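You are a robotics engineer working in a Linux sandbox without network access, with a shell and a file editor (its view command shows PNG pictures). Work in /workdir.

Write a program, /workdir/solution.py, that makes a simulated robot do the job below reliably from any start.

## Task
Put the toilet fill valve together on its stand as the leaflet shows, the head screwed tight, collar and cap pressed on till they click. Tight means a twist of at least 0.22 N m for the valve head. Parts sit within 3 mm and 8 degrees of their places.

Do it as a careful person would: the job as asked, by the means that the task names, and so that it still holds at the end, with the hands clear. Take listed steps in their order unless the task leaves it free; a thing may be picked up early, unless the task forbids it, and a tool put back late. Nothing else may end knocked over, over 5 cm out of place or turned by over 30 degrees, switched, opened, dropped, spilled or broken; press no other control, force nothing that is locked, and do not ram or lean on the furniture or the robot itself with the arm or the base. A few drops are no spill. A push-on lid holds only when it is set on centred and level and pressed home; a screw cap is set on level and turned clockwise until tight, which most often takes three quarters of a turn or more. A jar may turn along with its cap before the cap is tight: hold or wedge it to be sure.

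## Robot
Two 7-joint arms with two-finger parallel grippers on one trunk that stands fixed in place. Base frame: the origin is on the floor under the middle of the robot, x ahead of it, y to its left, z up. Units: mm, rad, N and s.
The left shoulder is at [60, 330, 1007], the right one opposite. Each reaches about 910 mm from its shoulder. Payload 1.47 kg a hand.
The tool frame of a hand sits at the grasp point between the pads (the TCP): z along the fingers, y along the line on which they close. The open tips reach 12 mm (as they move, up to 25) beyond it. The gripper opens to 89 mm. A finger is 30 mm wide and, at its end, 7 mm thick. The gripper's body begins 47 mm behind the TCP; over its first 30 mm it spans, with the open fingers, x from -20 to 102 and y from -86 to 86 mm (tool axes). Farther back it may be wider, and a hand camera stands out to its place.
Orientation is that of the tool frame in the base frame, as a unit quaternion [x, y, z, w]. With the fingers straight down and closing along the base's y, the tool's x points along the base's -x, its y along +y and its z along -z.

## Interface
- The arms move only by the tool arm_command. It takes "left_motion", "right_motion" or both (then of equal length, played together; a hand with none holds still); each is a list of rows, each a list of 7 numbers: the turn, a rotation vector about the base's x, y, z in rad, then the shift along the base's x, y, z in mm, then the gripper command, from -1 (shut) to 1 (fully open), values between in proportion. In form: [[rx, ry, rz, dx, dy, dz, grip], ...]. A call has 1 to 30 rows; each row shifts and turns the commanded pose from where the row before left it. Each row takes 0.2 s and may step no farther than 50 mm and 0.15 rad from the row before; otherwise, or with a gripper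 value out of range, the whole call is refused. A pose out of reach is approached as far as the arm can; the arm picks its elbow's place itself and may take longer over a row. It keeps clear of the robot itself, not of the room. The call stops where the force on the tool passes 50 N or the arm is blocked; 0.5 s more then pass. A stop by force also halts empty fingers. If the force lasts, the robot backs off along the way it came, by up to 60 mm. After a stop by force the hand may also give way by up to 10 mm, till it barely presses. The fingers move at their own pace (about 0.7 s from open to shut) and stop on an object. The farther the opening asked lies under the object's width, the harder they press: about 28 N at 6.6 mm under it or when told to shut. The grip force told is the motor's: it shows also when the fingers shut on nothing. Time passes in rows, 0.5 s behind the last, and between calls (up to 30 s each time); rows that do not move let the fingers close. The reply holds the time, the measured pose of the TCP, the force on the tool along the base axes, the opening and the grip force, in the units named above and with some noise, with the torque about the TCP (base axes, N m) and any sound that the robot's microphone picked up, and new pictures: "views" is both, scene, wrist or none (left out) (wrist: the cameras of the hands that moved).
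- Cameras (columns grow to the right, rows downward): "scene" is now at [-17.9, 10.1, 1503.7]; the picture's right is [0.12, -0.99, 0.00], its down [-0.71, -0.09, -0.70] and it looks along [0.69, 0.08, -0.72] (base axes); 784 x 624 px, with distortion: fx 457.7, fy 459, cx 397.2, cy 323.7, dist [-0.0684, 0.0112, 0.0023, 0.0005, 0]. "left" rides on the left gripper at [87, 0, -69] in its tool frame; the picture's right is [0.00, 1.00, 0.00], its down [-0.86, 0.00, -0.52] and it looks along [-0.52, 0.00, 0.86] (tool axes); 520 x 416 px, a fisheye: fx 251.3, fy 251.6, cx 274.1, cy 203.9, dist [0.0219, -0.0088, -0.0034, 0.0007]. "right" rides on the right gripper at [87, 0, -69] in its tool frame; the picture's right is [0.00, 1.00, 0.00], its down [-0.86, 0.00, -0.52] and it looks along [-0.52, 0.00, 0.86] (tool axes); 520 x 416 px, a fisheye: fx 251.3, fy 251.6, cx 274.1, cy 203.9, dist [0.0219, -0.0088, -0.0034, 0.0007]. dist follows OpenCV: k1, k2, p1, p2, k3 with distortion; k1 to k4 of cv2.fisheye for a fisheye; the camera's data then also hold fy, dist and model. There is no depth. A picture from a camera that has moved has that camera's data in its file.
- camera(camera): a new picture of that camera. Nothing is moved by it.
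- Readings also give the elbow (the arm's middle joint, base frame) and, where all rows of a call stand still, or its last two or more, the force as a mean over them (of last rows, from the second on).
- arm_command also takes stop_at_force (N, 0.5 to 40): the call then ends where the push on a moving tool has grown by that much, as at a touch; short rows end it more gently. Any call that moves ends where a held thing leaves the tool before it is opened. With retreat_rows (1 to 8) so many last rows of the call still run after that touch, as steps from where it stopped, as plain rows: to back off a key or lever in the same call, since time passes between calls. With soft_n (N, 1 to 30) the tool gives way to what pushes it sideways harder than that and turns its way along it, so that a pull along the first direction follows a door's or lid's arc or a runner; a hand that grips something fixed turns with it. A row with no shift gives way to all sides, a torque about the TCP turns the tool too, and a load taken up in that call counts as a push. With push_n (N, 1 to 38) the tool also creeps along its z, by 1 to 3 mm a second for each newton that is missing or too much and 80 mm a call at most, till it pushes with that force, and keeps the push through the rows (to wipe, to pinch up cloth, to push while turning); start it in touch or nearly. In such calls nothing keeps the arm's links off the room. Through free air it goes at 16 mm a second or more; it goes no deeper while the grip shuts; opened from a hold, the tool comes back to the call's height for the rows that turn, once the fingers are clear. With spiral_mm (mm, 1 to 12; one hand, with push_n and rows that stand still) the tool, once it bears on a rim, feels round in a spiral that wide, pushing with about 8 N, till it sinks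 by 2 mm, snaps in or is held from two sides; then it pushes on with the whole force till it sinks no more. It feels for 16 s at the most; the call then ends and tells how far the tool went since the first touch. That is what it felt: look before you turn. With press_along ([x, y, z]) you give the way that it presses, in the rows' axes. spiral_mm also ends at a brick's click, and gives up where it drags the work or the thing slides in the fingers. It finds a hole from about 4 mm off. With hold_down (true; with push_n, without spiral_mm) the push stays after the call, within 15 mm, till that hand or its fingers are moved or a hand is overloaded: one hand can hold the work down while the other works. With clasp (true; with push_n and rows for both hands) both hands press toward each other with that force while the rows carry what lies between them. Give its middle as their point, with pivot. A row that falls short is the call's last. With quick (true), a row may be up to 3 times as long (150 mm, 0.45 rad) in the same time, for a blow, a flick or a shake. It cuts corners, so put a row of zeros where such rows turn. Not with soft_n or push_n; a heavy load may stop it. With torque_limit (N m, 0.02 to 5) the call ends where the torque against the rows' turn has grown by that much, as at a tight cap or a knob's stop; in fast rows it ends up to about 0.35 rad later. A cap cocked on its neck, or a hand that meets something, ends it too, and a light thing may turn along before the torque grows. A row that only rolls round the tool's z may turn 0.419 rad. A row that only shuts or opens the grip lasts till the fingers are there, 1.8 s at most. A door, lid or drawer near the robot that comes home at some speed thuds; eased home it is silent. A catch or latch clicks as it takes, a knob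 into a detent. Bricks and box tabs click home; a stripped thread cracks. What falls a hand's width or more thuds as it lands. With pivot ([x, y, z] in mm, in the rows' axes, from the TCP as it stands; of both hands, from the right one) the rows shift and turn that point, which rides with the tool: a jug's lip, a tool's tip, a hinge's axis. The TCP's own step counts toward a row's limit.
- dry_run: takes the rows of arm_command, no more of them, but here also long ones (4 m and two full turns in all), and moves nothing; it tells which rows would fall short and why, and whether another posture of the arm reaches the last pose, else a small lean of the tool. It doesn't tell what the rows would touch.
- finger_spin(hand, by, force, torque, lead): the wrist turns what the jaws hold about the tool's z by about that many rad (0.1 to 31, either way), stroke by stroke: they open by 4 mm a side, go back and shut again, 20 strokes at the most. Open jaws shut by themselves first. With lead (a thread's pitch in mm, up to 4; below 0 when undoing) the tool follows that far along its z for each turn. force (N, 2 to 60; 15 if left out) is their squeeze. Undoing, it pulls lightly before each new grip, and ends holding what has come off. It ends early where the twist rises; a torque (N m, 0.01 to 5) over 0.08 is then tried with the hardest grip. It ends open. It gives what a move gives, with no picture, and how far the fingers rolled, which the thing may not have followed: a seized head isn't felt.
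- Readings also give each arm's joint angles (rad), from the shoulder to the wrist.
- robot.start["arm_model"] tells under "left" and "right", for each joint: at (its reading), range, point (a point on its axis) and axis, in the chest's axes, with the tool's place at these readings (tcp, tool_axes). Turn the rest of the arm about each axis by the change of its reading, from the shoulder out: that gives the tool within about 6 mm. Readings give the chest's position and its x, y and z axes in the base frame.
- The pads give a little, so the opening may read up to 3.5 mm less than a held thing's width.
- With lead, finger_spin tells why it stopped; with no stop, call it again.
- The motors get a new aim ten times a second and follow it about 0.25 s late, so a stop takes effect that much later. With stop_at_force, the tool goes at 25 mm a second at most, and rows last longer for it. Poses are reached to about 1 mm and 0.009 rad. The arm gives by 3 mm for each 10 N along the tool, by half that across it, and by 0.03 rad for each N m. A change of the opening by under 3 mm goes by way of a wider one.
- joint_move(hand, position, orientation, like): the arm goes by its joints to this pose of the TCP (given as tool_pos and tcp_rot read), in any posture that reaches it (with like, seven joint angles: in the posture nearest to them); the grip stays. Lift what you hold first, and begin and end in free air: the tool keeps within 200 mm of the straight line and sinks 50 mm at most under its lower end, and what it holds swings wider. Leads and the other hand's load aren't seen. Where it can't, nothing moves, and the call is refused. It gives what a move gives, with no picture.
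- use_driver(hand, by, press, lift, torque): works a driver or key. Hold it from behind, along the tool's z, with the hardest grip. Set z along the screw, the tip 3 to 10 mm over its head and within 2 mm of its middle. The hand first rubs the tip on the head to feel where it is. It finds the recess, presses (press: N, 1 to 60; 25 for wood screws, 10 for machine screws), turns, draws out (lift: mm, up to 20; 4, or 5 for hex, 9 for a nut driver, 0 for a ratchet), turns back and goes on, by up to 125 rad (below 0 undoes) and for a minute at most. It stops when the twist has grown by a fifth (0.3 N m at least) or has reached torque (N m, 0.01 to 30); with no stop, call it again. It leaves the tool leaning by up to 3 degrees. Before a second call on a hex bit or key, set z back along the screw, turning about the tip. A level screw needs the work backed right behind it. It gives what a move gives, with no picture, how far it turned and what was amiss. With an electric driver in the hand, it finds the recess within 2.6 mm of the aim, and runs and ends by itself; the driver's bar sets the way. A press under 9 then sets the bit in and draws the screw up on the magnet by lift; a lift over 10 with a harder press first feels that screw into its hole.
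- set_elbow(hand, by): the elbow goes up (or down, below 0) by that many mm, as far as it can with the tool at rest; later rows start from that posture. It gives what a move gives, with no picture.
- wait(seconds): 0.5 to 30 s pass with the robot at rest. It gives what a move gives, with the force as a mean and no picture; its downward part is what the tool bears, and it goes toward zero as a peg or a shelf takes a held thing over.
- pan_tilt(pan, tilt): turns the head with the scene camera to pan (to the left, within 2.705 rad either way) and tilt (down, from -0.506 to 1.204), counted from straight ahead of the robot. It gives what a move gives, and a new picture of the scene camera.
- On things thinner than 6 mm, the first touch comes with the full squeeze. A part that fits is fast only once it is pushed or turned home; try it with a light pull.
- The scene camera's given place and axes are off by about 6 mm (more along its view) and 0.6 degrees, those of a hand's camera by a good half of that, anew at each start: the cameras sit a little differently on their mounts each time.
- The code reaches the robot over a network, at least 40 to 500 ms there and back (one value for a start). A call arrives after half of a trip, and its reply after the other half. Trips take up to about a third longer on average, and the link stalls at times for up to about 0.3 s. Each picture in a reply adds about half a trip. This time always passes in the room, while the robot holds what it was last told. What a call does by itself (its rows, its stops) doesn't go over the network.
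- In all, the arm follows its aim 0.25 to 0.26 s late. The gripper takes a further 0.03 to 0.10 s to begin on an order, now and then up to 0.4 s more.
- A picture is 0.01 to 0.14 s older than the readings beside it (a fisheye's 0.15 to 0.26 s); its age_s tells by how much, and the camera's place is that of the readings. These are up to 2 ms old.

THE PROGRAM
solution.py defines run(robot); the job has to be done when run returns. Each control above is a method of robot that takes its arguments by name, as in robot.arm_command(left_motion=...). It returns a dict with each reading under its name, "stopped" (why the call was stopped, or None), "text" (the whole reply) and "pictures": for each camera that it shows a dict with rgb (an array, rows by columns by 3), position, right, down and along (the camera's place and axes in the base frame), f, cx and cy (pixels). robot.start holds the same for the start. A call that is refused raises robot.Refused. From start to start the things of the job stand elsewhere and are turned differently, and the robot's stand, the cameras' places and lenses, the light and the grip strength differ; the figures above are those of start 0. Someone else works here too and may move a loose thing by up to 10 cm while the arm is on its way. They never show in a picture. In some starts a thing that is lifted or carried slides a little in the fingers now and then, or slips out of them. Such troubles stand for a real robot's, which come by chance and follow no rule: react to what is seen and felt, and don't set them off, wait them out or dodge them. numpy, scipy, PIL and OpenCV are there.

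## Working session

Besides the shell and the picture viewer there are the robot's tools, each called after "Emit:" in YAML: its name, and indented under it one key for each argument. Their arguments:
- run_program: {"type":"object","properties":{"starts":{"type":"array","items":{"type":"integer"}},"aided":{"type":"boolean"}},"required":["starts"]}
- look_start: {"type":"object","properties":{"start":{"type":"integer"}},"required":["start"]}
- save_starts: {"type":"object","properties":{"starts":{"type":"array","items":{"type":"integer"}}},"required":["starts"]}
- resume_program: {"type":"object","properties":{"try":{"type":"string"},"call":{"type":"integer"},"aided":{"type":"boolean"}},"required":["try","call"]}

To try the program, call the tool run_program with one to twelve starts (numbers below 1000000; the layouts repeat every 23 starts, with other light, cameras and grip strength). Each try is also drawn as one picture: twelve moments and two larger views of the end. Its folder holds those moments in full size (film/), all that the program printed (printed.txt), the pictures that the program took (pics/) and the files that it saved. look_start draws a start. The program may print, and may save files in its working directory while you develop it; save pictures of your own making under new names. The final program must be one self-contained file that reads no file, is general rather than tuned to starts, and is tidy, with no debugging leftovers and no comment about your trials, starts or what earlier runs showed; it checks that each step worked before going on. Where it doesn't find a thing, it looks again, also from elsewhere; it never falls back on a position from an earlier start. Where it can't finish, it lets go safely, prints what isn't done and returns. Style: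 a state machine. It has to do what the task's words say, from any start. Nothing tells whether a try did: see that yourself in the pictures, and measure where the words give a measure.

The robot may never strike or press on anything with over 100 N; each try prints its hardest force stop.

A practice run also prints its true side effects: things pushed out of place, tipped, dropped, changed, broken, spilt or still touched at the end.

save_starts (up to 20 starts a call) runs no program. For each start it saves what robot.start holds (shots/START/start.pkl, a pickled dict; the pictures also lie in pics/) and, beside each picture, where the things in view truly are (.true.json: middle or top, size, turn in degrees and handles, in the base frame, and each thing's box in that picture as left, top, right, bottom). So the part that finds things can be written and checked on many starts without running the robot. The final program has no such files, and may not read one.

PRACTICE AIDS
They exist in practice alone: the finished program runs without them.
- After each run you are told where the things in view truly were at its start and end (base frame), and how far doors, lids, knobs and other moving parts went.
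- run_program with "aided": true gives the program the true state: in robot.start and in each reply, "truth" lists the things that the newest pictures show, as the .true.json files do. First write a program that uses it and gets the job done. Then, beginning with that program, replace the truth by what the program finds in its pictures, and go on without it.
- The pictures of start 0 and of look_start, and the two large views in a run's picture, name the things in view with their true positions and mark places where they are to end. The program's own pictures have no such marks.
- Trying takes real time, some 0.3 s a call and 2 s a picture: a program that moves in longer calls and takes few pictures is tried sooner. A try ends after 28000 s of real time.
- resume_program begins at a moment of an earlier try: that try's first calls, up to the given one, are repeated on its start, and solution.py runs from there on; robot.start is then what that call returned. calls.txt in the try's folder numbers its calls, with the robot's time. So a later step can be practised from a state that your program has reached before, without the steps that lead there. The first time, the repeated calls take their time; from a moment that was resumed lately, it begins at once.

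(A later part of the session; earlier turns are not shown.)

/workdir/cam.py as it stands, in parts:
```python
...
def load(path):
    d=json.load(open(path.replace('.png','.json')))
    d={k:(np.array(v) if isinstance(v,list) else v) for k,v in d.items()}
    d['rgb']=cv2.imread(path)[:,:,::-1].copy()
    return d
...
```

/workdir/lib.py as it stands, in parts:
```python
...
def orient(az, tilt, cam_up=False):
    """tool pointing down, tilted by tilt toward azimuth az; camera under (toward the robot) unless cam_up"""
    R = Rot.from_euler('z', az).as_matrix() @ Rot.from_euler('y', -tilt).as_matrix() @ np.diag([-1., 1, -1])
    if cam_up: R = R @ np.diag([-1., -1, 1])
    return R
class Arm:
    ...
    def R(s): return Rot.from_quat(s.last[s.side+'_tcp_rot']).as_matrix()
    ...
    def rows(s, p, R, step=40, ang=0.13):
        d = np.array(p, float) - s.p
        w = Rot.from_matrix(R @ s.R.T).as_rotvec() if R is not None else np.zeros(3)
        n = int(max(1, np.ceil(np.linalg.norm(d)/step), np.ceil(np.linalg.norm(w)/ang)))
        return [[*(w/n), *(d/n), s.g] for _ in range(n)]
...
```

View /workdir/m.png

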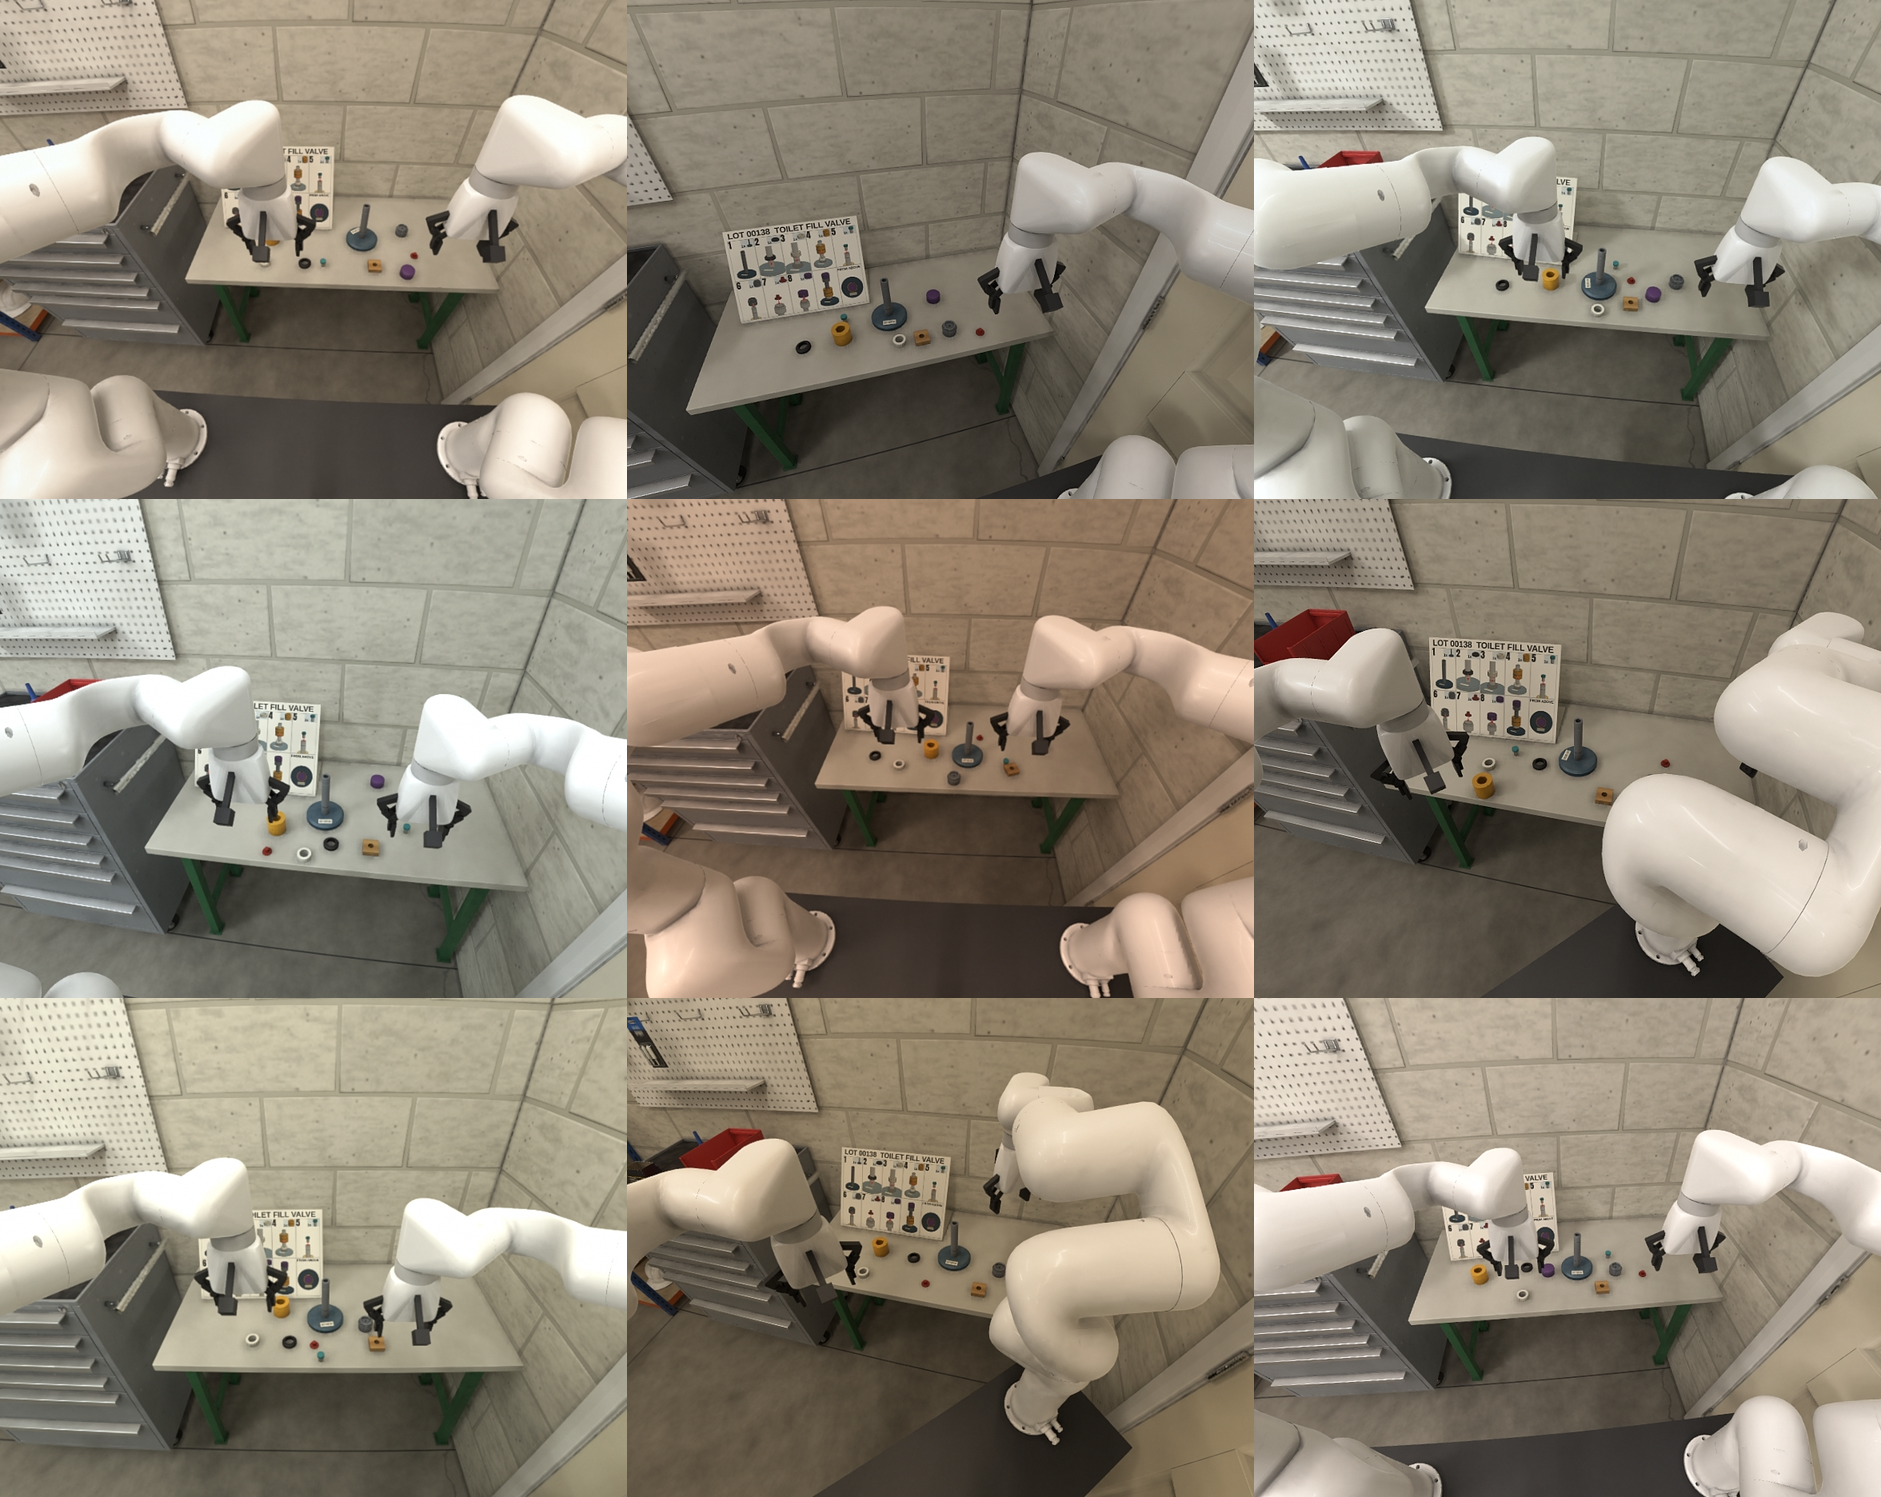

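```bash
mkdir -p /workdir/src; cd /workdir; python - <<'EOF'
import pickle,numpy as np
np.set_printoptions(precision=2,suppress=True,linewidth=200)
for s in range(23):
    d=pickle.load(open(f'/workdir/shots/{s}/start.pkl','rb'))
    print(s,d['head pan, tilt'],d['left_tool_pos'],d['left_tcp_rot'],np.array(d['left_joint angles']),'|',d['right_tool_pos'],np.array(d['right_joint angles']))
print({k:(v if k!='rgb' else v.shape) for k,v in d['pictures']['left'].items()})
print(d['arm_model']['left'])
EOF
```

```text
0 [0.12, 0.801] [440.1, 143.3, 1010.8] [0.0, 1.0, 0.0, 0.0] [ 0.56 -0.18 -0.09  2.11 -0.02  1.22 -2.67] | [371.8, -122.6, 1082.9] [ 0.82 -0.36 -0.19  2.06 -0.07  1.44 -2.49]
1 [0.042, 0.862] [376.5, 107.6, 1068.7] [0.0, 1.0, 0.0, 0.0] [ 0.9  -0.32 -0.24  2.07 -0.08  1.39 -2.46] | [377.1, -268.3, 1085.9] [ 0.94 -0.63 -0.52  2.17 -0.3   1.54 -2.63]
2 [0.126, 0.73] [425.2, 183.1, 1009.1] [0.0, 1.0, 0.0, 0.0] [ 1.34 -0.43 -0.82  2.2  -0.33  1.27 -2.47] | [413.4, -208.4, 1017.6] [ 0.58 -0.36 -0.22  2.25 -0.08  1.25 -2.74]
3 [-0.258, 0.639] [387.4, 560.9, 1057.9] [0.0, 1.0, 0.0, 0.0] [-0.92 -0.28  0.26  2.06  0.07  1.35  2.46] | [373.0, -273.8, 1082.5] [ 0.68 -0.59 -0.36  2.2  -0.2   1.5  -2.75]
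4 [0.162, 0.625] [420.1, 194.6, 1077.3] [0.0, 1.0, 0.0, 0.0] [ 0.67 -0.33 -0.26  2.05 -0.08  1.42 -2.7 ] | [410.0, -214.2, 1076.5] [ 0.5  -0.38 -0.15  2.1  -0.06  1.42 -2.77]
5 [0.091, 0.763] [447.2, 119.6, 1030.6] [0.0, 1.0, 0.0, 0.0] [ 0.91 -0.14 -0.38  2.   -0.05  1.27 -2.6 ] | [425.7, -271.8, 1030.2] [ 0.67 -0.41 -0.43  2.22 -0.17  1.3  -2.82]
6 [-0.066, 0.815] [377.1, 105.0, 1103.4] [0.0, 1.0, 0.0, 0.0] [ 0.89 -0.3  -0.23  1.95 -0.07  1.49 -2.46] | [423.5, -186.5, 1014.2] [ 1.42 -0.49 -0.87  2.19 -0.38  1.31 -2.43]
7 [0.127, 0.651] [417.4, 200.1, 1044.3] [0.0, 1.0, 0.0, 0.0] [ 1.18 -0.45 -0.68  2.15 -0.28  1.36 -2.53] | [443.8, -131.1, 1005.1] [ 0.93 -0.16 -0.42  2.09 -0.07  1.2  -2.6 ]
8 [0.124, 0.721] [447.0, 119.8, 1030.8] [0.0, 1.0, 0.0, 0.0] [ 0.91 -0.14 -0.38  2.   -0.05  1.27 -2.6 ] | [395.6, -239.9, 1069.1] [ 0.35 -0.45 -0.07  2.18 -0.03  1.41 -2.85]
9 [0.101, 0.696] [432.4, 164.7, 1075.0] [0.0, 1.0, 0.0, 0.0] [ 0.59 -0.25 -0.15  1.98 -0.04  1.4  -2.69] | [417.5, -199.2, 1083.7] [ 0.61 -0.34 -0.22  2.04 -0.07  1.44 -2.72]
10 [-0.017, 0.846] [441.9, 136.5, 1007.6] [0.0, 1.0, 0.0, 0.0] [ 0.61 -0.16 -0.14  2.1  -0.02  1.2  -2.65] | [354.5, -166.4, 1093.1] [ 0.53 -0.47 -0.02  2.13 -0.01  1.49 -2.63]
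11 [0.044, 0.829] [444.9, 127.6, 1056.1] [0.0, 1.0, 0.0, 0.0] [ 0.93 -0.17 -0.41  1.95 -0.07  1.35 -2.6 ] | [432.9, -164.1, 1051.9] [ 1.49 -0.42 -0.88  2.04 -0.33  1.39 -2.43]
12 [-0.361, 0.817] [447.8, 116.9, 1030.2] [0.0, 1.0, 0.0, 0.0] [ 0.47 -0.12  0.03  1.99  0.    1.27 -2.64] | [389.0, -250.6, 1098.2] [ 1.32 -0.71 -0.72  2.08 -0.45  1.63 -2.43]
13 [-0.002, 0.801] [381.6, 88.3, 1086.4] [0.0, 1.0, 0.0, 0.0] [ 0.67 -0.26 -0.02  1.97 -0.01  1.43 -2.49] | [395.3, -240.9, 1063.6] [ 1.16 -0.61 -0.66  2.18 -0.36  1.48 -2.52]
14 [-0.586, 0.817] [460.0, -51.2, 1019.2] [0.0, 1.0, 0.0, 0.0] [ 0.49  0.27  0.32  1.56 -0.09  1.32 -2.32] | [153.0, -608.6, 1020.8] [-1.34 -0.64  0.07  2.45  0.04  1.33  1.85]
15 [-0.003, 0.826] [351.0, 173.9, 1099.1] [0.0, 1.0, 0.0, 0.0] [ 1.09 -0.56 -0.43  2.12 -0.22  1.54 -2.41] | [377.4, -104.4, 1067.6] [ 0.94 -0.32 -0.27  2.06 -0.09  1.39 -2.44]
16 [0.115, 0.679] [372.5, 120.3, 1095.6] [0.0, 1.0, 0.0, 0.0] [ 1.06 -0.37 -0.38  2.01 -0.13  1.48 -2.42] | [409.8, -215.2, 1049.0] [ 1.38 -0.61 -0.81  2.16 -0.43  1.45 -2.42]
17 [0.012, 0.634] [438.5, 147.7, 1067.5] [0.0, 1.0, 0.0, 0.0] [ 0.74 -0.21 -0.26  1.97 -0.05  1.38 -2.65] | [430.9, -168.8, 1002.9] [ 1.44 -0.41 -0.9   2.18 -0.34  1.25 -2.44]
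18 [-0.045, 0.82] [433.1, 163.1, 1015.2] [0.0, 1.0, 0.0, 0.0] [ 0.64 -0.24 -0.2   2.15 -0.05  1.23 -2.68] | [418.7, -197.0, 1065.1] [ 0.62 -0.34 -0.22  2.09 -0.07  1.38 -2.72]
19 [-0.545, 0.796] [390.5, -29.6, 1060.4] [0.0, 1.0, 0.0, 0.0] [ 0.66  0.03  0.17  1.74 -0.01  1.37 -2.31] | [404.3, -497.1, 1068.2] [-1.22 -0.42  0.62  2.07  0.24  1.42  2.46]
20 [-0.093, 0.696] [361.1, 151.5, 1104.7] [0.0, 1.0, 0.0, 0.0] [ 1.07 -0.47 -0.4   2.05 -0.18  1.53 -2.42] | [354.5, -166.7, 1099.8] [ 1.11 -0.54 -0.44  2.1  -0.22  1.54 -2.4 ]
21 [-0.079, 0.768] [456.5, 75.9, 1017.0] [0.0, 1.0, 0.0, 0.0] [ 0.48 -0.02  0.09  1.92  0.    1.24 -2.57] | [401.3, -282.3, 1058.1] [ 1.13 -0.67 -0.72  2.19 -0.42  1.49 -2.58]
22 [-0.145, 0.824] [380.0, 94.4, 1100.4] [0.0, 1.0, 0.0, 0.0] [ 0.87 -0.27 -0.2   1.94 -0.05  1.48 -2.46] | [399.7, -233.4, 1050.1] [ 0.35 -0.43 -0.06  2.22 -0.02  1.35 -2.84]
{'position': array([ 292.8,   95. , 1169.1]), 'right': array([-0.,  1., -0.]), 'down': array([0.85, 0.  , 0.52]), 'along': array([ 0.52, -0.  , -0.85]), 'f': 251.3, 'cx': 274.1, 'cy': 203.9, 'fy': 251.6, 'dist': array([ 0.02, -0.01, -0.  ,  0.  ]), 'model': 'fisheye', 'age_s': 0.223, 'rgb': (416, 520, 3)}
{'at': [0.87057, -0.27489, -0.19844, 1.93679, -0.05411, 1.47463, -2.4569], 'range': [[-3.05433, 3.05433], [-2.02458, 2.05949], [-3.05433, 3.05433], [-0.05236, 3.15905], [-3.05433, 3.05433], [-1.65806, 3.10669], [-3.05433, 3.05433]], 'point': [[60.0, 330.0, 0.0], [60.0, 330.0, 0.0], [8.8, 390.8, 282.0], [48.6, 359.6, 296.0], [321.1, 142.5, 340.1], [321.1, 142.5, 340.1], [380.0, 94.5, 243.1]], 'axis': [[0.0, 0.0, -1.0], [0.7647, 0.6443, 0.0], [0.1749, -0.2075, -0.9625], [0.6275, 0.7768, -0.0535], [-0.7711, 0.6295, 0.0961], [0.6324, 0.7746, 0.0004], [-0.0002, -0.0003, 1.0]], 'slides': [False, False, False, False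, False, False, False], 'tcp': [380.0, 94.5, 93.3], 'tool_axes': [[-1.0, 0.0, -0.0002], [0.0, 1.0, 0.0003], [0.0002, 0.0003, -1.0]]}
```

```bash
cd /workdir; cat > src/a_base.py <<'EOF'
"""Assembles a toilet fill valve on its stand with two arms and their cameras.

Lengths are in mm, angles in rad, forces in N; places are in the robot's base frame.
"""
from dataclasses import dataclass, field
from itertools import product

import cv2
import numpy as np
from scipy.optimize import least_squares
from scipy.spatial import ConvexHull
from scipy.spatial.transform import Rotation

UP = np.array([0.0, 0.0, 1.0])


# ---------------------------------------------------------------- geometry

def unit(v):
    return v / np.maximum(np.linalg.norm(v, axis=-1, keepdims=True), 1e-12)


def turn(rotvec):
    return Rotation.from_rotvec(rotvec).as_matrix()


def rotvec(matrix):
    return Rotation.from_matrix(matrix).as_rotvec()


def heading(azimuth):
    return np.array([np.cos(azimuth), np.sin(azimuth), 0.0])


def bearing(origin, target):
    return float(np.arctan2(target[1] - origin[1], target[0] - origin[0]))


def apart(a, b):
    """Distance seen from above."""
    return np.linalg.norm(np.asarray(a)[..., :2] - np.asarray(b)[..., :2], axis=-1)


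def at_height(place, z):
    return np.array([place[0], place[1], z], float)


def attitude(azimuth, tilt):
    """Tool axes: fingers down, then raised by tilt toward azimuth, camera outward."""
    return turn(UP * azimuth) @ turn([0, -tilt, 0]) @ np.diag([1.0, -1.0, -1.0])

EOF
cat > src/b_arm.py <<'EOF'

# ---------------------------------------------------------------- arms

class Chain:
    """Kinematics of one arm, for many postures at once."""

    def __init__(self, start, side):
        model = start["arm_model"][side]
        chest, frame = np.array(start["chest position"]), np.array(start["chest axes"])
        self.zero = np.array(model["at"])
        self.low, self.high = np.array(model["range"]).T
        self.points = np.array(model["point"]) @ frame + chest
        self.axes = unit(np.array(model["axis"]) @ frame)
        self.tcp = np.array(model["tcp"]) @ frame + chest
        self.tool = (np.array(model["tool_axes"]) @ frame).T
        self.shoulder = self.points[0]

    def forward(self, q):
        """Tool places, tool axes, and a point and the axis of each joint."""
        rot, shift = np.tile(np.eye(3), (len(q), 1, 1)), np.zeros((len(q), 3))
        points, axes = [], []
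        for point, axis, angle in zip(self.points, self.axes, (q - self.zero).T):
            points.append(rot @ point + shift)
            axes.append(rot @ axis)
            step = turn(np.outer(angle, axis))
            shift = shift + np.einsum("nij,nj->ni", rot, point - step @ point)
            rot = rot @ step
        return rot @ self.tcp + shift, rot @ self.tool, np.stack(points, 1), np.stack(axes, 1)

    def inverse(self, places, rots):
        """Elbow-up postures for tool poses, and which of them are within easy reach."""
        places, rots = np.reshape(places, (-1, 3)), np.reshape(rots, (-1, 3, 3))
        out = places - 200 * rots[:, :, 2] - self.shoulder
        q = np.tile([0, 0.3, 0, 1.7, 0, 0, 0], (len(places), 1))
        q[:, 0] = np.arctan2(out[:, 1], out[:, 0]) * self.axes[0, 2]
        for step in range(60):
            tcp, tool, points, axes = self.forward(q)
            error = np.c_[(places - tcp) / 300, rotvec(rots @ tool.transpose(0, 2, 1))]
            jac = np.concatenate([np.cross(axes, tcp[:, None] - points) / 300, axes], 2)
            jac[:, 2] = 0
            damping = np.eye(6) * (0.1 if step < 8 else 5e-4)
            gram = jac.transpose(0, 2, 1) @ jac + damping
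            move = (jac @ np.linalg.solve(gram, error[..., None]))[..., 0]
            move *= np.minimum(1, 0.25 / (np.abs(move).max(1, keepdims=True) + 1e-9))
            q = np.clip(q + move, self.low, self.high)
        easy = (np.linalg.norm(error, axis=1) < 3e-3) & (q[:, 3] > 0.62) & (np.abs(q[:, 4]) < 1.25)
        return q, easy


class Arm:
    """One arm: its readings, the pose that it was last told, and its moves."""

    def __init__(self, robot, side):
        self.robot, self.side = robot, side
        self.chain = Chain(robot.start, side)
        self.shoulder = self.chain.shoulder
        self.grip = 1.0
        self.heard = ""
        self.take(robot.start)
        self.settle()

    def take(self, reply):
        self.reply = reply
        self.place = np.array(reply[self.side + "_tool_pos"])
        self.rot = Rotation.from_quat(reply[self.side + "_tcp_rot"]).as_matrix()
        self.joints = np.array(reply[self.side + "_joint angles"])
        self.width = reply[self.side + "_grip_width"]
        self.force = np.array(reply.get(self.side + "_mean force", reply[self.side + "_force"]))
        self.torque = np.array(reply[self.side + "_wrist_torque"])
        self.heard += "".join(line for line in reply["text"].split("\n") if line.startswith("heard"))

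    def settle(self):
        self.aim, self.aim_rot = self.place.copy(), self.rot.copy()

    def play(self, rows, **options):
        """Plays rows of turn and shift; tells why they were stopped, if they were."""
        for first in range(0, len(rows), 30):
            motion = [[float(v) for v in row] + [self.grip] for row in rows[first:first + 30]]
            self.take(self.robot.arm_command(**{self.side + "_motion": motion}, **options))
            pivot = self.aim_rot.T @ options.get("pivot", np.zeros(3))
            point = self.aim + self.aim_rot @ pivot
            for row in motion:
                point, self.aim_rot = point + row[3:6], turn(row[:3]) @ self.aim_rot
            self.aim = point - self.aim_rot @ pivot
            if self.reply["stopped"]:
                self.settle()
                return self.reply["stopped"]
        return None

    def slide(self, place, rot=None, step=30.0, **options):
        """Straight move of the tool."""
        shift = place - self.aim
        spin = np.zeros(3) if rot is None else rotvec(rot @ self.aim_rot.T)
        count = int(max(1, np.ceil(np.linalg.norm(shift) / step), np.ceil(np.linalg.norm(spin) / 0.1)))
        return self.play([np.r_[spin, shift] / count] * count, **options)

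    def swing(self, place, rot):
        """Move by the joints into the elbow-up posture for a pose."""
        q, _ = self.chain.inverse(place, rot)
        self.take(self.robot.joint_move(hand=self.side, position=place.tolist(), like=q[0].tolist(),
                                        orientation=Rotation.from_matrix(rot).as_quat().tolist()))
        self.aim, self.aim_rot = place.copy(), rot.copy()

    def open_to(self, width):
        self.grip = float(np.clip(width / 44.5 - 1, -1, 1))
        return self.play([np.zeros(6)])

EOF
cat > build.sh <<'EOF'
cat /workdir/src/[a-z]_*.py > /workdir/valve.py
EOF
sh build.sh; cat > /tmp/t.py <<'EOF'
import sys,pickle,time; sys.path.insert(0,'/workdir')
from valve import *
import lib
np.set_printoptions(precision=2,suppress=True,linewidth=200)
st=pickle.load(open('/workdir/shots/0/start.pkl','rb'))
print(np.abs(attitude(0.3,0.8)-lib.orient(0.3,0.8,True)).max())
for side in ('left','right'):
    C=Chain(st,side)
    P=[];R=[];L=[]
    for d in (350,500,700,780,850):
      for z in (760,930):
        for th in (0,0.5,0.9,1.26):
            for daz in (0,0.5):
                P.append(C.shoulder*[1,1,0]+[d,0,z]);R.append(attitude(daz,th));L.append((d,z,th,daz))
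    t=time.time(); q,ok=C.inverse(np.array(P),np.array(R)); print(time.time()-t)
    if side=='right':
        for l,a,b in zip(L,q,ok): print(l,a,b)
EOF
python /tmp/t.py
```

```text
0.0
0.061817169189453125
0.037816762924194336
(350, 760, 0, 0) [-0.    0.07  0.    2.68 -0.    0.38 -0.  ] True
(350, 760, 0, 0.5) [-0.    0.07  0.    2.68 -0.    0.38 -0.5 ] True
(350, 760, 0.5, 0) [-0.    0.18  0.    3.01 -0.   -0.55 -0.  ] True
(350, 760, 0.5, 0.5) [-0.46  0.24  0.    2.86 -1.02 -0.48  0.07] True
(350, 760, 0.9, 0) [-0.    0.78  0.    2.98 -0.   -1.51 -0.  ] True
(350, 760, 0.9, 0.5) [-0.6   0.68  0.    2.89 -0.88 -1.14 -0.41] True
(350, 760, 1.26, 0) [-0.    1.31  0.    2.84 -0.   -1.66 -0.  ] False
(350, 760, 1.26, 0.5) [-0.67  1.1   0.    2.7  -1.07 -1.56 -0.6 ] True
(350, 930, 0, 0) [-0.   -0.36  0.    2.51 -0.    0.99 -0.  ] True
(350, 930, 0, 0.5) [-0.   -0.36  0.    2.51 -0.    0.99 -0.5 ] True
(350, 930, 0.5, 0) [-0.   -0.71  0.    2.95  0.    0.4  -0.  ] True
(350, 930, 0.5, 0.5) [-0.1  -0.65  0.    2.87  0.53  0.56 -1.  ] True
(350, 930, 0.9, 0) [ 0.   -0.7   0.    3.16  0.01 -0.3  -0.01] False
(350, 930, 0.9, 0.5) [-0.14 -0.72  0.    2.99  1.43  0.49 -1.85] False
(350, 930, 1.26, 0) [-0.    0.2   0.    3.16 -0.   -1.53 -0.  ] False
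(350, 930, 1.26, 0.5) [-0.78  0.23  0.    2.99 -1.26 -1.28 -0.07] False
(500, 760, 0, 0) [-0.    0.44  0.    2.13  0.    0.58 -0.  ] True
(500, 760, 0, 0.5) [-0.    0.44  0.    2.12  0.    0.58 -0.5 ] True
(500, 760, 0.5, 0) [-0.    0.4   0.    2.52 -0.   -0.27  0.  ] True
(500, 760, 0.5, 0.5) [-0.31  0.55  0.    2.1  -1.91 -0.38  1.19] False
(500, 760, 0.9, 0) [-0.    0.67  0.    2.59 -0.   -1.02 -0.  ] True
(500, 760, 0.9, 0.5) [-0.38  0.71  0.    2.42 -0.89 -0.89  0.01] True
(500, 760, 1.26, 0) [-0.    1.03  0.    2.44 -0.   -1.59 -0.  ] True
(500, 760, 1.26, 0.5) [-0.4   1.02  0.    2.3  -0.87 -1.38 -0.15] True
(500, 930, 0, 0) [-0.    0.14  0.    1.99 -0.    1.02 -0.  ] True
(500, 930, 0, 0.5) [-0.    0.14  0.    1.99 -0.    1.02 -0.5 ] True
(500, 930, 0.5, 0) [-0.   -0.1   0.    2.48  0.    0.26 -0.  ] True
(500, 930, 0.5, 0.5) [-0.05 -0.07  0.    2.39  0.6   0.46 -1.04] True
(500, 930, 0.9, 0) [-0.   -0.03  0.    2.73 -0.   -0.46  0.  ] True
(500, 930, 0.9, 0.5) [-0.45  0.2   0.    2.36 -1.51 -0.69  0.78] False
(500, 930, 1.26, 0) [-0.    0.32  0.    2.76 -0.   -1.19 -0.  ] True
(500, 930, 1.26, 0.5) [-0.45  0.42  0.    2.52 -1.02 -1.15  0.18] True
(700, 760, 0, 0) [-0.    1.09  0.    0.96  0.    1.09 -0.  ] True
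(700, 760, 0, 0.5) [-0.    1.09  0.    0.96  0.    1.09 -0.5 ] True
(700, 760, 0.5, 0) [-0.    0.82  0.    1.69  0.    0.14 -0.  ] True
(700, 760, 0.5, 0.5) [-0.02  0.84  0.    1.58  0.71  0.37 -1.14] True
(700, 760, 0.9, 0) [-0.    0.91  0.    1.86 -0.   -0.53  0.  ] True
(700, 760, 0.9, 0.5) [-0.29  1.09  0.    1.39 -1.49 -0.59  0.91] False
(700, 760, 1.26, 0) [-0.    1.15  0.    1.76 -0.   -1.03  0.  ] True
(700, 760, 1.26, 0.5) [-0.29  1.26  0.    1.44 -0.96 -0.98  0.37] True
(700, 930, 0, 0) [-0.    1.04  0.    0.56  0.    1.54 -0.  ] False
(700, 930, 0, 0.5) [-0.    1.04  0.    0.56  0.    1.54 -0.5 ] False
(700, 930, 0.5, 0) [-0.    0.51  0.    1.66  0.    0.48 -0.  ] True
(700, 930, 0.5, 0.5) [-0.05  0.54  0.    1.56  0.43  0.65 -0.85] True
(700, 930, 0.9, 0) [-0.    0.49  0.    1.97 -0.   -0.22  0.  ] True
(700, 930, 0.9, 0.5) [-0.27  0.82  0.    1.2  -2.09 -0.68  1.67] False
(700, 930, 1.26, 0) [-0.    0.66  0.    2.02 -0.   -0.8   0.  ] True
(700, 930, 1.26, 0.5) [-0.31  0.82  0.    1.65 -1.13 -0.87  0.63] True
(780, 760, 0, 0) [-0.    1.35  0.    0.49  0.    1.28 -0.  ] False
(780, 760, 0, 0.5) [-0.    1.35  0.    0.49  0.    1.28 -0.5 ] False
(780, 760, 0.5, 0) [-0.    1.07  0.    1.19  0.    0.37 -0.  ] True
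(780, 760, 0.5, 0.5) [-0.04  1.12  0.    1.06  0.47  0.57 -0.89] True
(780, 760, 0.9, 0) [-0.    1.09  0.    1.46 -0.   -0.31  0.  ] True
(780, 760, 0.9, 0.5) [-0.24  1.4   0.    0.6  -2.17 -0.6   1.77] False
(780, 760, 1.26, 0) [-0.    1.31  0.    1.36 -0.   -0.79  0.  ] True
(780, 760, 1.26, 0.5) [-0.28  1.59  0.    0.67 -1.28 -0.76  0.89] False
(780, 930, 0, 0) [-0.    1.12  0.    0.46  0.    1.52 -0.  ] False
(780, 930, 0, 0.5) [-0.    1.12  0.    0.46  0.    1.52 -0.5 ] False
(780, 930, 0.5, 0) [-0.    0.81  0.    1.15  0.    0.68 -0.  ] True
(780, 930, 0.5, 0.5) [-0.06  0.88  0.    1.    0.35  0.85 -0.73] True
(780, 930, 0.9, 0) [ 0.    0.72  0.    1.58  0.01 -0.06 -0.01] True
(780, 930, 0.9, 0.5) [-0.05  0.74  0.    1.37  1.14  0.47 -1.46] True
(780, 930, 1.26, 0) [-0.    0.85  0.    1.65 -0.   -0.62  0.  ] True
(780, 930, 1.26, 0.5) [-0.29  1.15  0.    0.95 -1.46 -0.75  1.13] False
(850, 760, 0, 0) [-0.    1.3   0.    0.59  0.    1.19 -0.  ] False
(850, 760, 0, 0.5) [-0.    1.3   0.    0.59  0.    1.19 -0.5 ] False
(850, 760, 0.5, 0) [-0.    1.39  0.    0.6   0.    0.64 -0.  ] False
(850, 760, 0.5, 0.5) [-0.05  1.42  0.    0.52  0.33  0.79 -0.73] False
(850, 760, 0.9, 0) [ 0.    1.37  0.    0.91  0.   -0.03 -0.  ] True
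(850, 760, 0.9, 0.5) [-0.23  1.38  0.    0.67 -2.09 -0.42  1.71] False
(850, 760, 1.26, 0) [-0.    1.61  0.    0.73 -0.   -0.45  0.  ] True
(850, 760, 1.26, 0.5) [-0.27  1.58  0.    0.69 -1.1  -0.59  0.71] False
(850, 930, 0, 0) [-0.    1.08  0.    0.59  0.    1.39 -0.  ] False
(850, 930, 0, 0.5) [-0.    1.08  0.    0.59  0.    1.39 -0.5 ] False
(850, 930, 0.5, 0) [-0.    1.15  0.    0.56  0.    0.92 -0.  ] False
(850, 930, 0.5, 0.5) [-0.06  1.19  0.    0.49  0.28  1.04 -0.64] False
(850, 930, 0.9, 0) [-0.    0.98  0.    1.1   0.    0.16 -0.  ] True
(850, 930, 0.9, 0.5) [-0.07  1.07  0.    0.84  0.86  0.59 -1.14] True
(850, 930, 1.26, 0) [-0.    1.08  0.    1.21 -0.   -0.41  0.  ] True
(850, 930, 1.26, 0.5) [-0.27  1.36  0.    0.5  -1.69 -0.61  1.45] False
```

```bash
cd /workdir; cat > solution.py <<'EOF'
import sys,pickle; sys.path.insert(0,'/workdir')
from valve import *
def run(robot):
    L,R=Arm(robot,'left'),Arm(robot,'right')
    out=[]
    def snap(A,tag):
        A.play([np.zeros(6)])
        r=robot.camera(camera=A.side); r['tag']=tag; out.append(dict(r))
        print(tag,A.side,A.place,A.aim.round(1),A.joints)
    L.swing(np.array([380,330,1050.]),attitude(0,0.3))
    R.swing(np.array([380,-330,1050.]),attitude(0,0.3))
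    L.play([np.zeros(6)]); out.append(dict(robot.camera(camera='scene'),tag='parked'))
    # hand seen from the side
    R.swing(np.array([640,-60,1020.]),attitude(0.4,1.1))
    L.swing(np.array([440,150,1010.]),attitude(-1.15,1.35))
    for w in (89,45,12):
        R.open_to(w); snap(L,f'hand{w}')
    out.append(dict(robot.camera(camera='scene'),tag='handscene'))
    R.open_to(65)
    R.slide(R.aim,R.aim_rot@turn([0,0,np.pi/2])); snap(L,'handroll')
    out.append(dict(robot.camera(camera='scene'),tag='handscene'))
    R.open_to(89); snap(L,'handroll')
    R.open_to(12); snap(L,'handroll')
    R.open_to(89)
    L.swing(np.array([380,330,1050.]),attitude(0,0.3))
    R.swing(np.array([380,-330,1050.]),attitude(0,0.3))
    T={t['name']:np.array(t['centre']) for t in robot.start['truth']}
    for A,names in ((R,['valve stand','cone washer','inlet filter','valve seal','valve head','valve cap']),(L,['valve stand','float cup','lock collar'])):
        for n in names:
            p=T[n]; az=bearing(A.shoulder,p); top=2*p[2]-740
            views=[(0,0.9,0,50),(0,1.1,45,35),(0.3,1.15,70,30)]
            if n=='valve stand': views=[(0,0.9,0,40),(0,1.1,50,30),(0.45,1.2,80,30),(-0.45,1.2,80,30),(0,0.4,120,60),(0.8,0.4,100,60),(-0.8,0.4,100,60),(0,1.4,130,0)]
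            first=True
            for daz,th,back,up in views:
                g=at_height(p,max(top+up,815))-heading(az+daz)*back
                if n!='valve stand' and daz and n in('cone washer','valve cap'): continue
                if first or n=='valve stand':
                    A.swing(at_height(g,1000),attitude(az+daz,th)); first=False
                A.slide(g,attitude(az+daz,th),stop_at_force=5); snap(A,n)
                if n=='valve stand': A.slide(at_height(g,1000))
            A.slide(at_height(A.aim,980),attitude(az,1.0))
        A.swing(np.array([380,A.shoulder[1],1050.]),attitude(0,0.3))
    pickle.dump(out,open('data.pkl','wb'))
EOF
```

```text
(no output)
```

Emit:
run_program:
  starts: [0]
  aided: true

```text
start 0: the program ran to its end; ended at 291 s after 185 calls; force stops 0; side effects: none; picture: runs/015_start0/film.png
truly, at the start (base frame, mm): valve stand middle [697.0, 56.0, 822.0], turned -92.0 degrees; cone washer middle [589.0, 47.0, 747.0], turned -15.0 degrees; float cup middle [624.0, 206.0, 765.0], turned -72.0 degrees; inlet filter middle [687.0, -225.0, 755.0], turned 175.0 degrees; valve seal middle [676.0, -101.0, 749.0], turned -119.0 degrees; lock collar middle [668.0, 313.0, 748.0], turned -157.0 degrees; valve head middle [703.0, -171.0, 757.0], turned -6.0 degrees; valve cap middle [830.0, -9.0, 754.0], turned 2.0 degrees; filter holder middle [595.0, -65.0, 748.0], turned -90.0 degrees
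truly, at the end (base frame, mm): valve stand middle [697.0, 56.0, 822.0], turned -92.0 degrees; cone washer middle [589.0, 47.0, 747.0], turned -15.0 degrees; float cup middle [624.0, 206.0, 765.0], turned -72.0 degrees; inlet filter middle [687.0, -225.0, 755.0], turned 175.0 degrees; valve seal middle [676.0, -101.0, 749.0], turned -119.0 degrees; lock collar middle [668.0, 313.0, 748.0], turned -157.0 degrees; valve head middle [703.0, -171.0, 757.0], turned -6.0 degrees; valve cap middle [830.0, -9.0, 754.0], turned 2.0 degrees
.5  814.9] [ 624.8 -255.7  814.9] [-0.021  0.77  -0.113  2.304 -0.613 -1.138  0.117]
valve seal right [ 676.6 -101.9  814.6] [ 676. -101.  815.] [ 0.401  0.679 -0.068  2.105 -0.066 -0.541  0.091]
valve seal right [ 633.6 -115.6  814.2] [ 633.8 -116.7  815. ] [ 0.431  0.742 -0.084  2.271 -0.014 -0.967  0.066]
valve seal right [ 620.7 -143.   815.8] [ 620.5 -143.7  815. ] [ 0.175  0.787 -0.11   2.229 -0.618 -1.086  0.15 ]
valve head right [ 703.2 -170.1  823.7] [ 703. -171.  824.] [ 0.236  0.663  0.017  2.093  0.03  -0.517 -0.031]
valve head right [ 658.9 -181.9  814.2] [ 659.3 -181.8  815. ] [ 0.223  0.745  0.024  2.255  0.016 -0.958 -0.026]
valve head right [ 642.4 -207.6  815.6] [ 643.1 -207.1  815. ] [-0.045  0.787  0.007  2.224 -0.618 -1.04   0.077]
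valve cap right [828.8  -9.4 817.3] [830.  -9. 818.] [ 0.393  1.129  0.     1.183 -0.024 -0.072  0.021]
valve cap right [787.9 -25.6 814.9] [788.5 -26.3 815. ] [ 0.405  1.065 -0.017  1.496 -0.012 -0.518  0.024]
valve stand left [698.   56.6 945.4] [697.  56. 944.] [ 0.4    0.44   0.009  1.997  0.016 -0.197 -0.019]
valve stand left [651.1  76.1 934. ] [651.1  75.7 934. ] [ 0.386  0.424  0.024  2.26   0.012 -0.637 -0.016]
valve stand left [615.6  52.5 934.6] [617.1  52.5 934. ] [ 8.190e-01  5.900e-01 -2.000e-03  2.039e+00  1.103e+00 -9.080e-01
 -4.850e-01]
valve stand left [645.  117.2 933.5] [644.6 116.4 934. ] [-0.01   0.597  0.005  2.03  -1.105 -0.908  0.489]
valve stand left [586.1 101.9 963.9] [586.8 103.4 964. ] [ 0.335  0.101  0.077  2.075 -0.019  0.567  0.019]
valve stand left [603.6  17.1 963.3] [604.7  17.6 964. ] [ 0.616  0.38   0.009  1.639 -0.426  0.946  1.239]
valve stand left [660.  150.  963.8] [661.3 149.4 964. ] [ 0.176  0.379  0.017  1.639  0.408  0.948 -1.222]
valve stand left [578.4 108.  903.7] [577.6 107.3 904. ] [-0.241  0.806  0.714  2.463 -0.017 -1.358 -0.496]
float cup left [623.9 206.4 839.4] [624. 206. 840.] [-0.115  0.497  0.407  2.424  0.229 -0.675 -0.312]
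float cup left [580.2 214.9 825. ] [580.  215.7 825. ] [-0.143  0.668  0.396  2.553  0.082 -1.145 -0.269]
float cup left [554.  199.8 820.2] [554.2 200.1 820. ] [ 0.089  0.791  0.478  2.471  0.614 -1.386 -0.262]
lock collar left [667.9 313.4 816. ] [668. 313. 815.] [-0.124  0.597  0.195  2.297  0.133 -0.653 -0.185]
lock collar left [623.3 314.8 815.5] [623.  314.2 815. ] [-0.161  0.696  0.208  2.44   0.04  -1.082 -0.147]
lock collar left [600.6 294.2 815.9] [600.6 294.2 815. ] [ 0.073  0.766  0.281  2.386  0.614 -1.25  -0.178]
```

```bash
cd /workdir; ls runs/015_start0 runs/015_start0/pics | head -30; python - <<'EOF'
import pickle,numpy as np,cv2
D=pickle.load(open('runs/015_start0/data.pkl','rb'))
print([(i,d['tag'],list(d['pictures'])) for i,d in enumerate(D)])
ims=[list(d['pictures'].values())[0]['rgb'] for d in D if d['tag'] in('hand89','hand45','hand12','handroll')]
W=np.vstack([np.hstack(ims[:3]),np.hstack(ims[3:6])])
cv2.imwrite('m.png',cv2.resize(W[:,:,::-1],None,fx=1.25,fy=1.25,interpolation=cv2.INTER_CUBIC))
ims=[list(d['pictures'].values())[0]['rgb'] for d in D if d['tag'] in('parked','handscene')]
cv2.imwrite('m2.png',np.hstack(ims)[:,:,::-1])
EOF
```

```text
runs/015_start0:
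calls.txt
data.pkl
film
film.png
pics
printed.txt
solution.py

runs/015_start0/pics:
000_left.json
000_left.png
000_right.json
000_right.png
000_scene.json
000_scene.png
005_scene.json
005_scene.png
011_left.json
011_left.png
014_left.json
014_left.png
018_left.json
018_left.png
019_scene.json
019_scene.png
024_left.json
024_left.png
025_scene.json
025_scene.png
[(0, 'parked', ['scene']), (1, 'hand89', ['left']), (2, 'hand45', ['left']), (3, 'hand12', ['left']), (4, 'handscene', ['scene']), (5, 'handroll', ['left']), (6, 'handscene', ['scene']), (7, 'handroll', ['left']), (8, 'handroll', ['left']), (9, 'valve stand', ['right']), (10, 'valve stand', ['right']), (11, 'valve stand', ['right']), (12, 'valve stand', ['right']), (13, 'valve stand', ['right']), (14, 'valve stand', ['right']), (15, 'valve stand', ['right']), (16, 'valve stand', ['right']), (17, 'cone washer', ['right']), (18, 'cone washer', ['right']), (19, 'inlet filter', ['right']), (20, 'inlet filter', ['right']), (21, 'inlet filter', ['right']), (22, 'valve seal', ['right']), (23, 'valve seal', ['right']), (24, 'valve seal', ['right']), (25, 'valve head', ['right']), (26, 'valve head', ['right']), (27, 'valve head', ['right']), (28, 'valve cap', ['right']), (29, 'valve cap', ['right']), (30, 'valve stand', ['left']), (31, 'valve stand', ['left']), (32, 'valve stand', ['left']), (33, 'valve stand', ['left']), (34, 'valve stand', ['left']), (35, 'valve stand', ['left']), (36, 'valve stand', ['left']), (37, 'valve stand', ['left']), (38, 'float cup', ['left']), (39, 'float cup', ['left']), (40, 'float cup', ['left']), (41, 'lock collar', ['left']), (42, 'lock collar', ['left']), (43, 'lock collar', ['left'])]
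```

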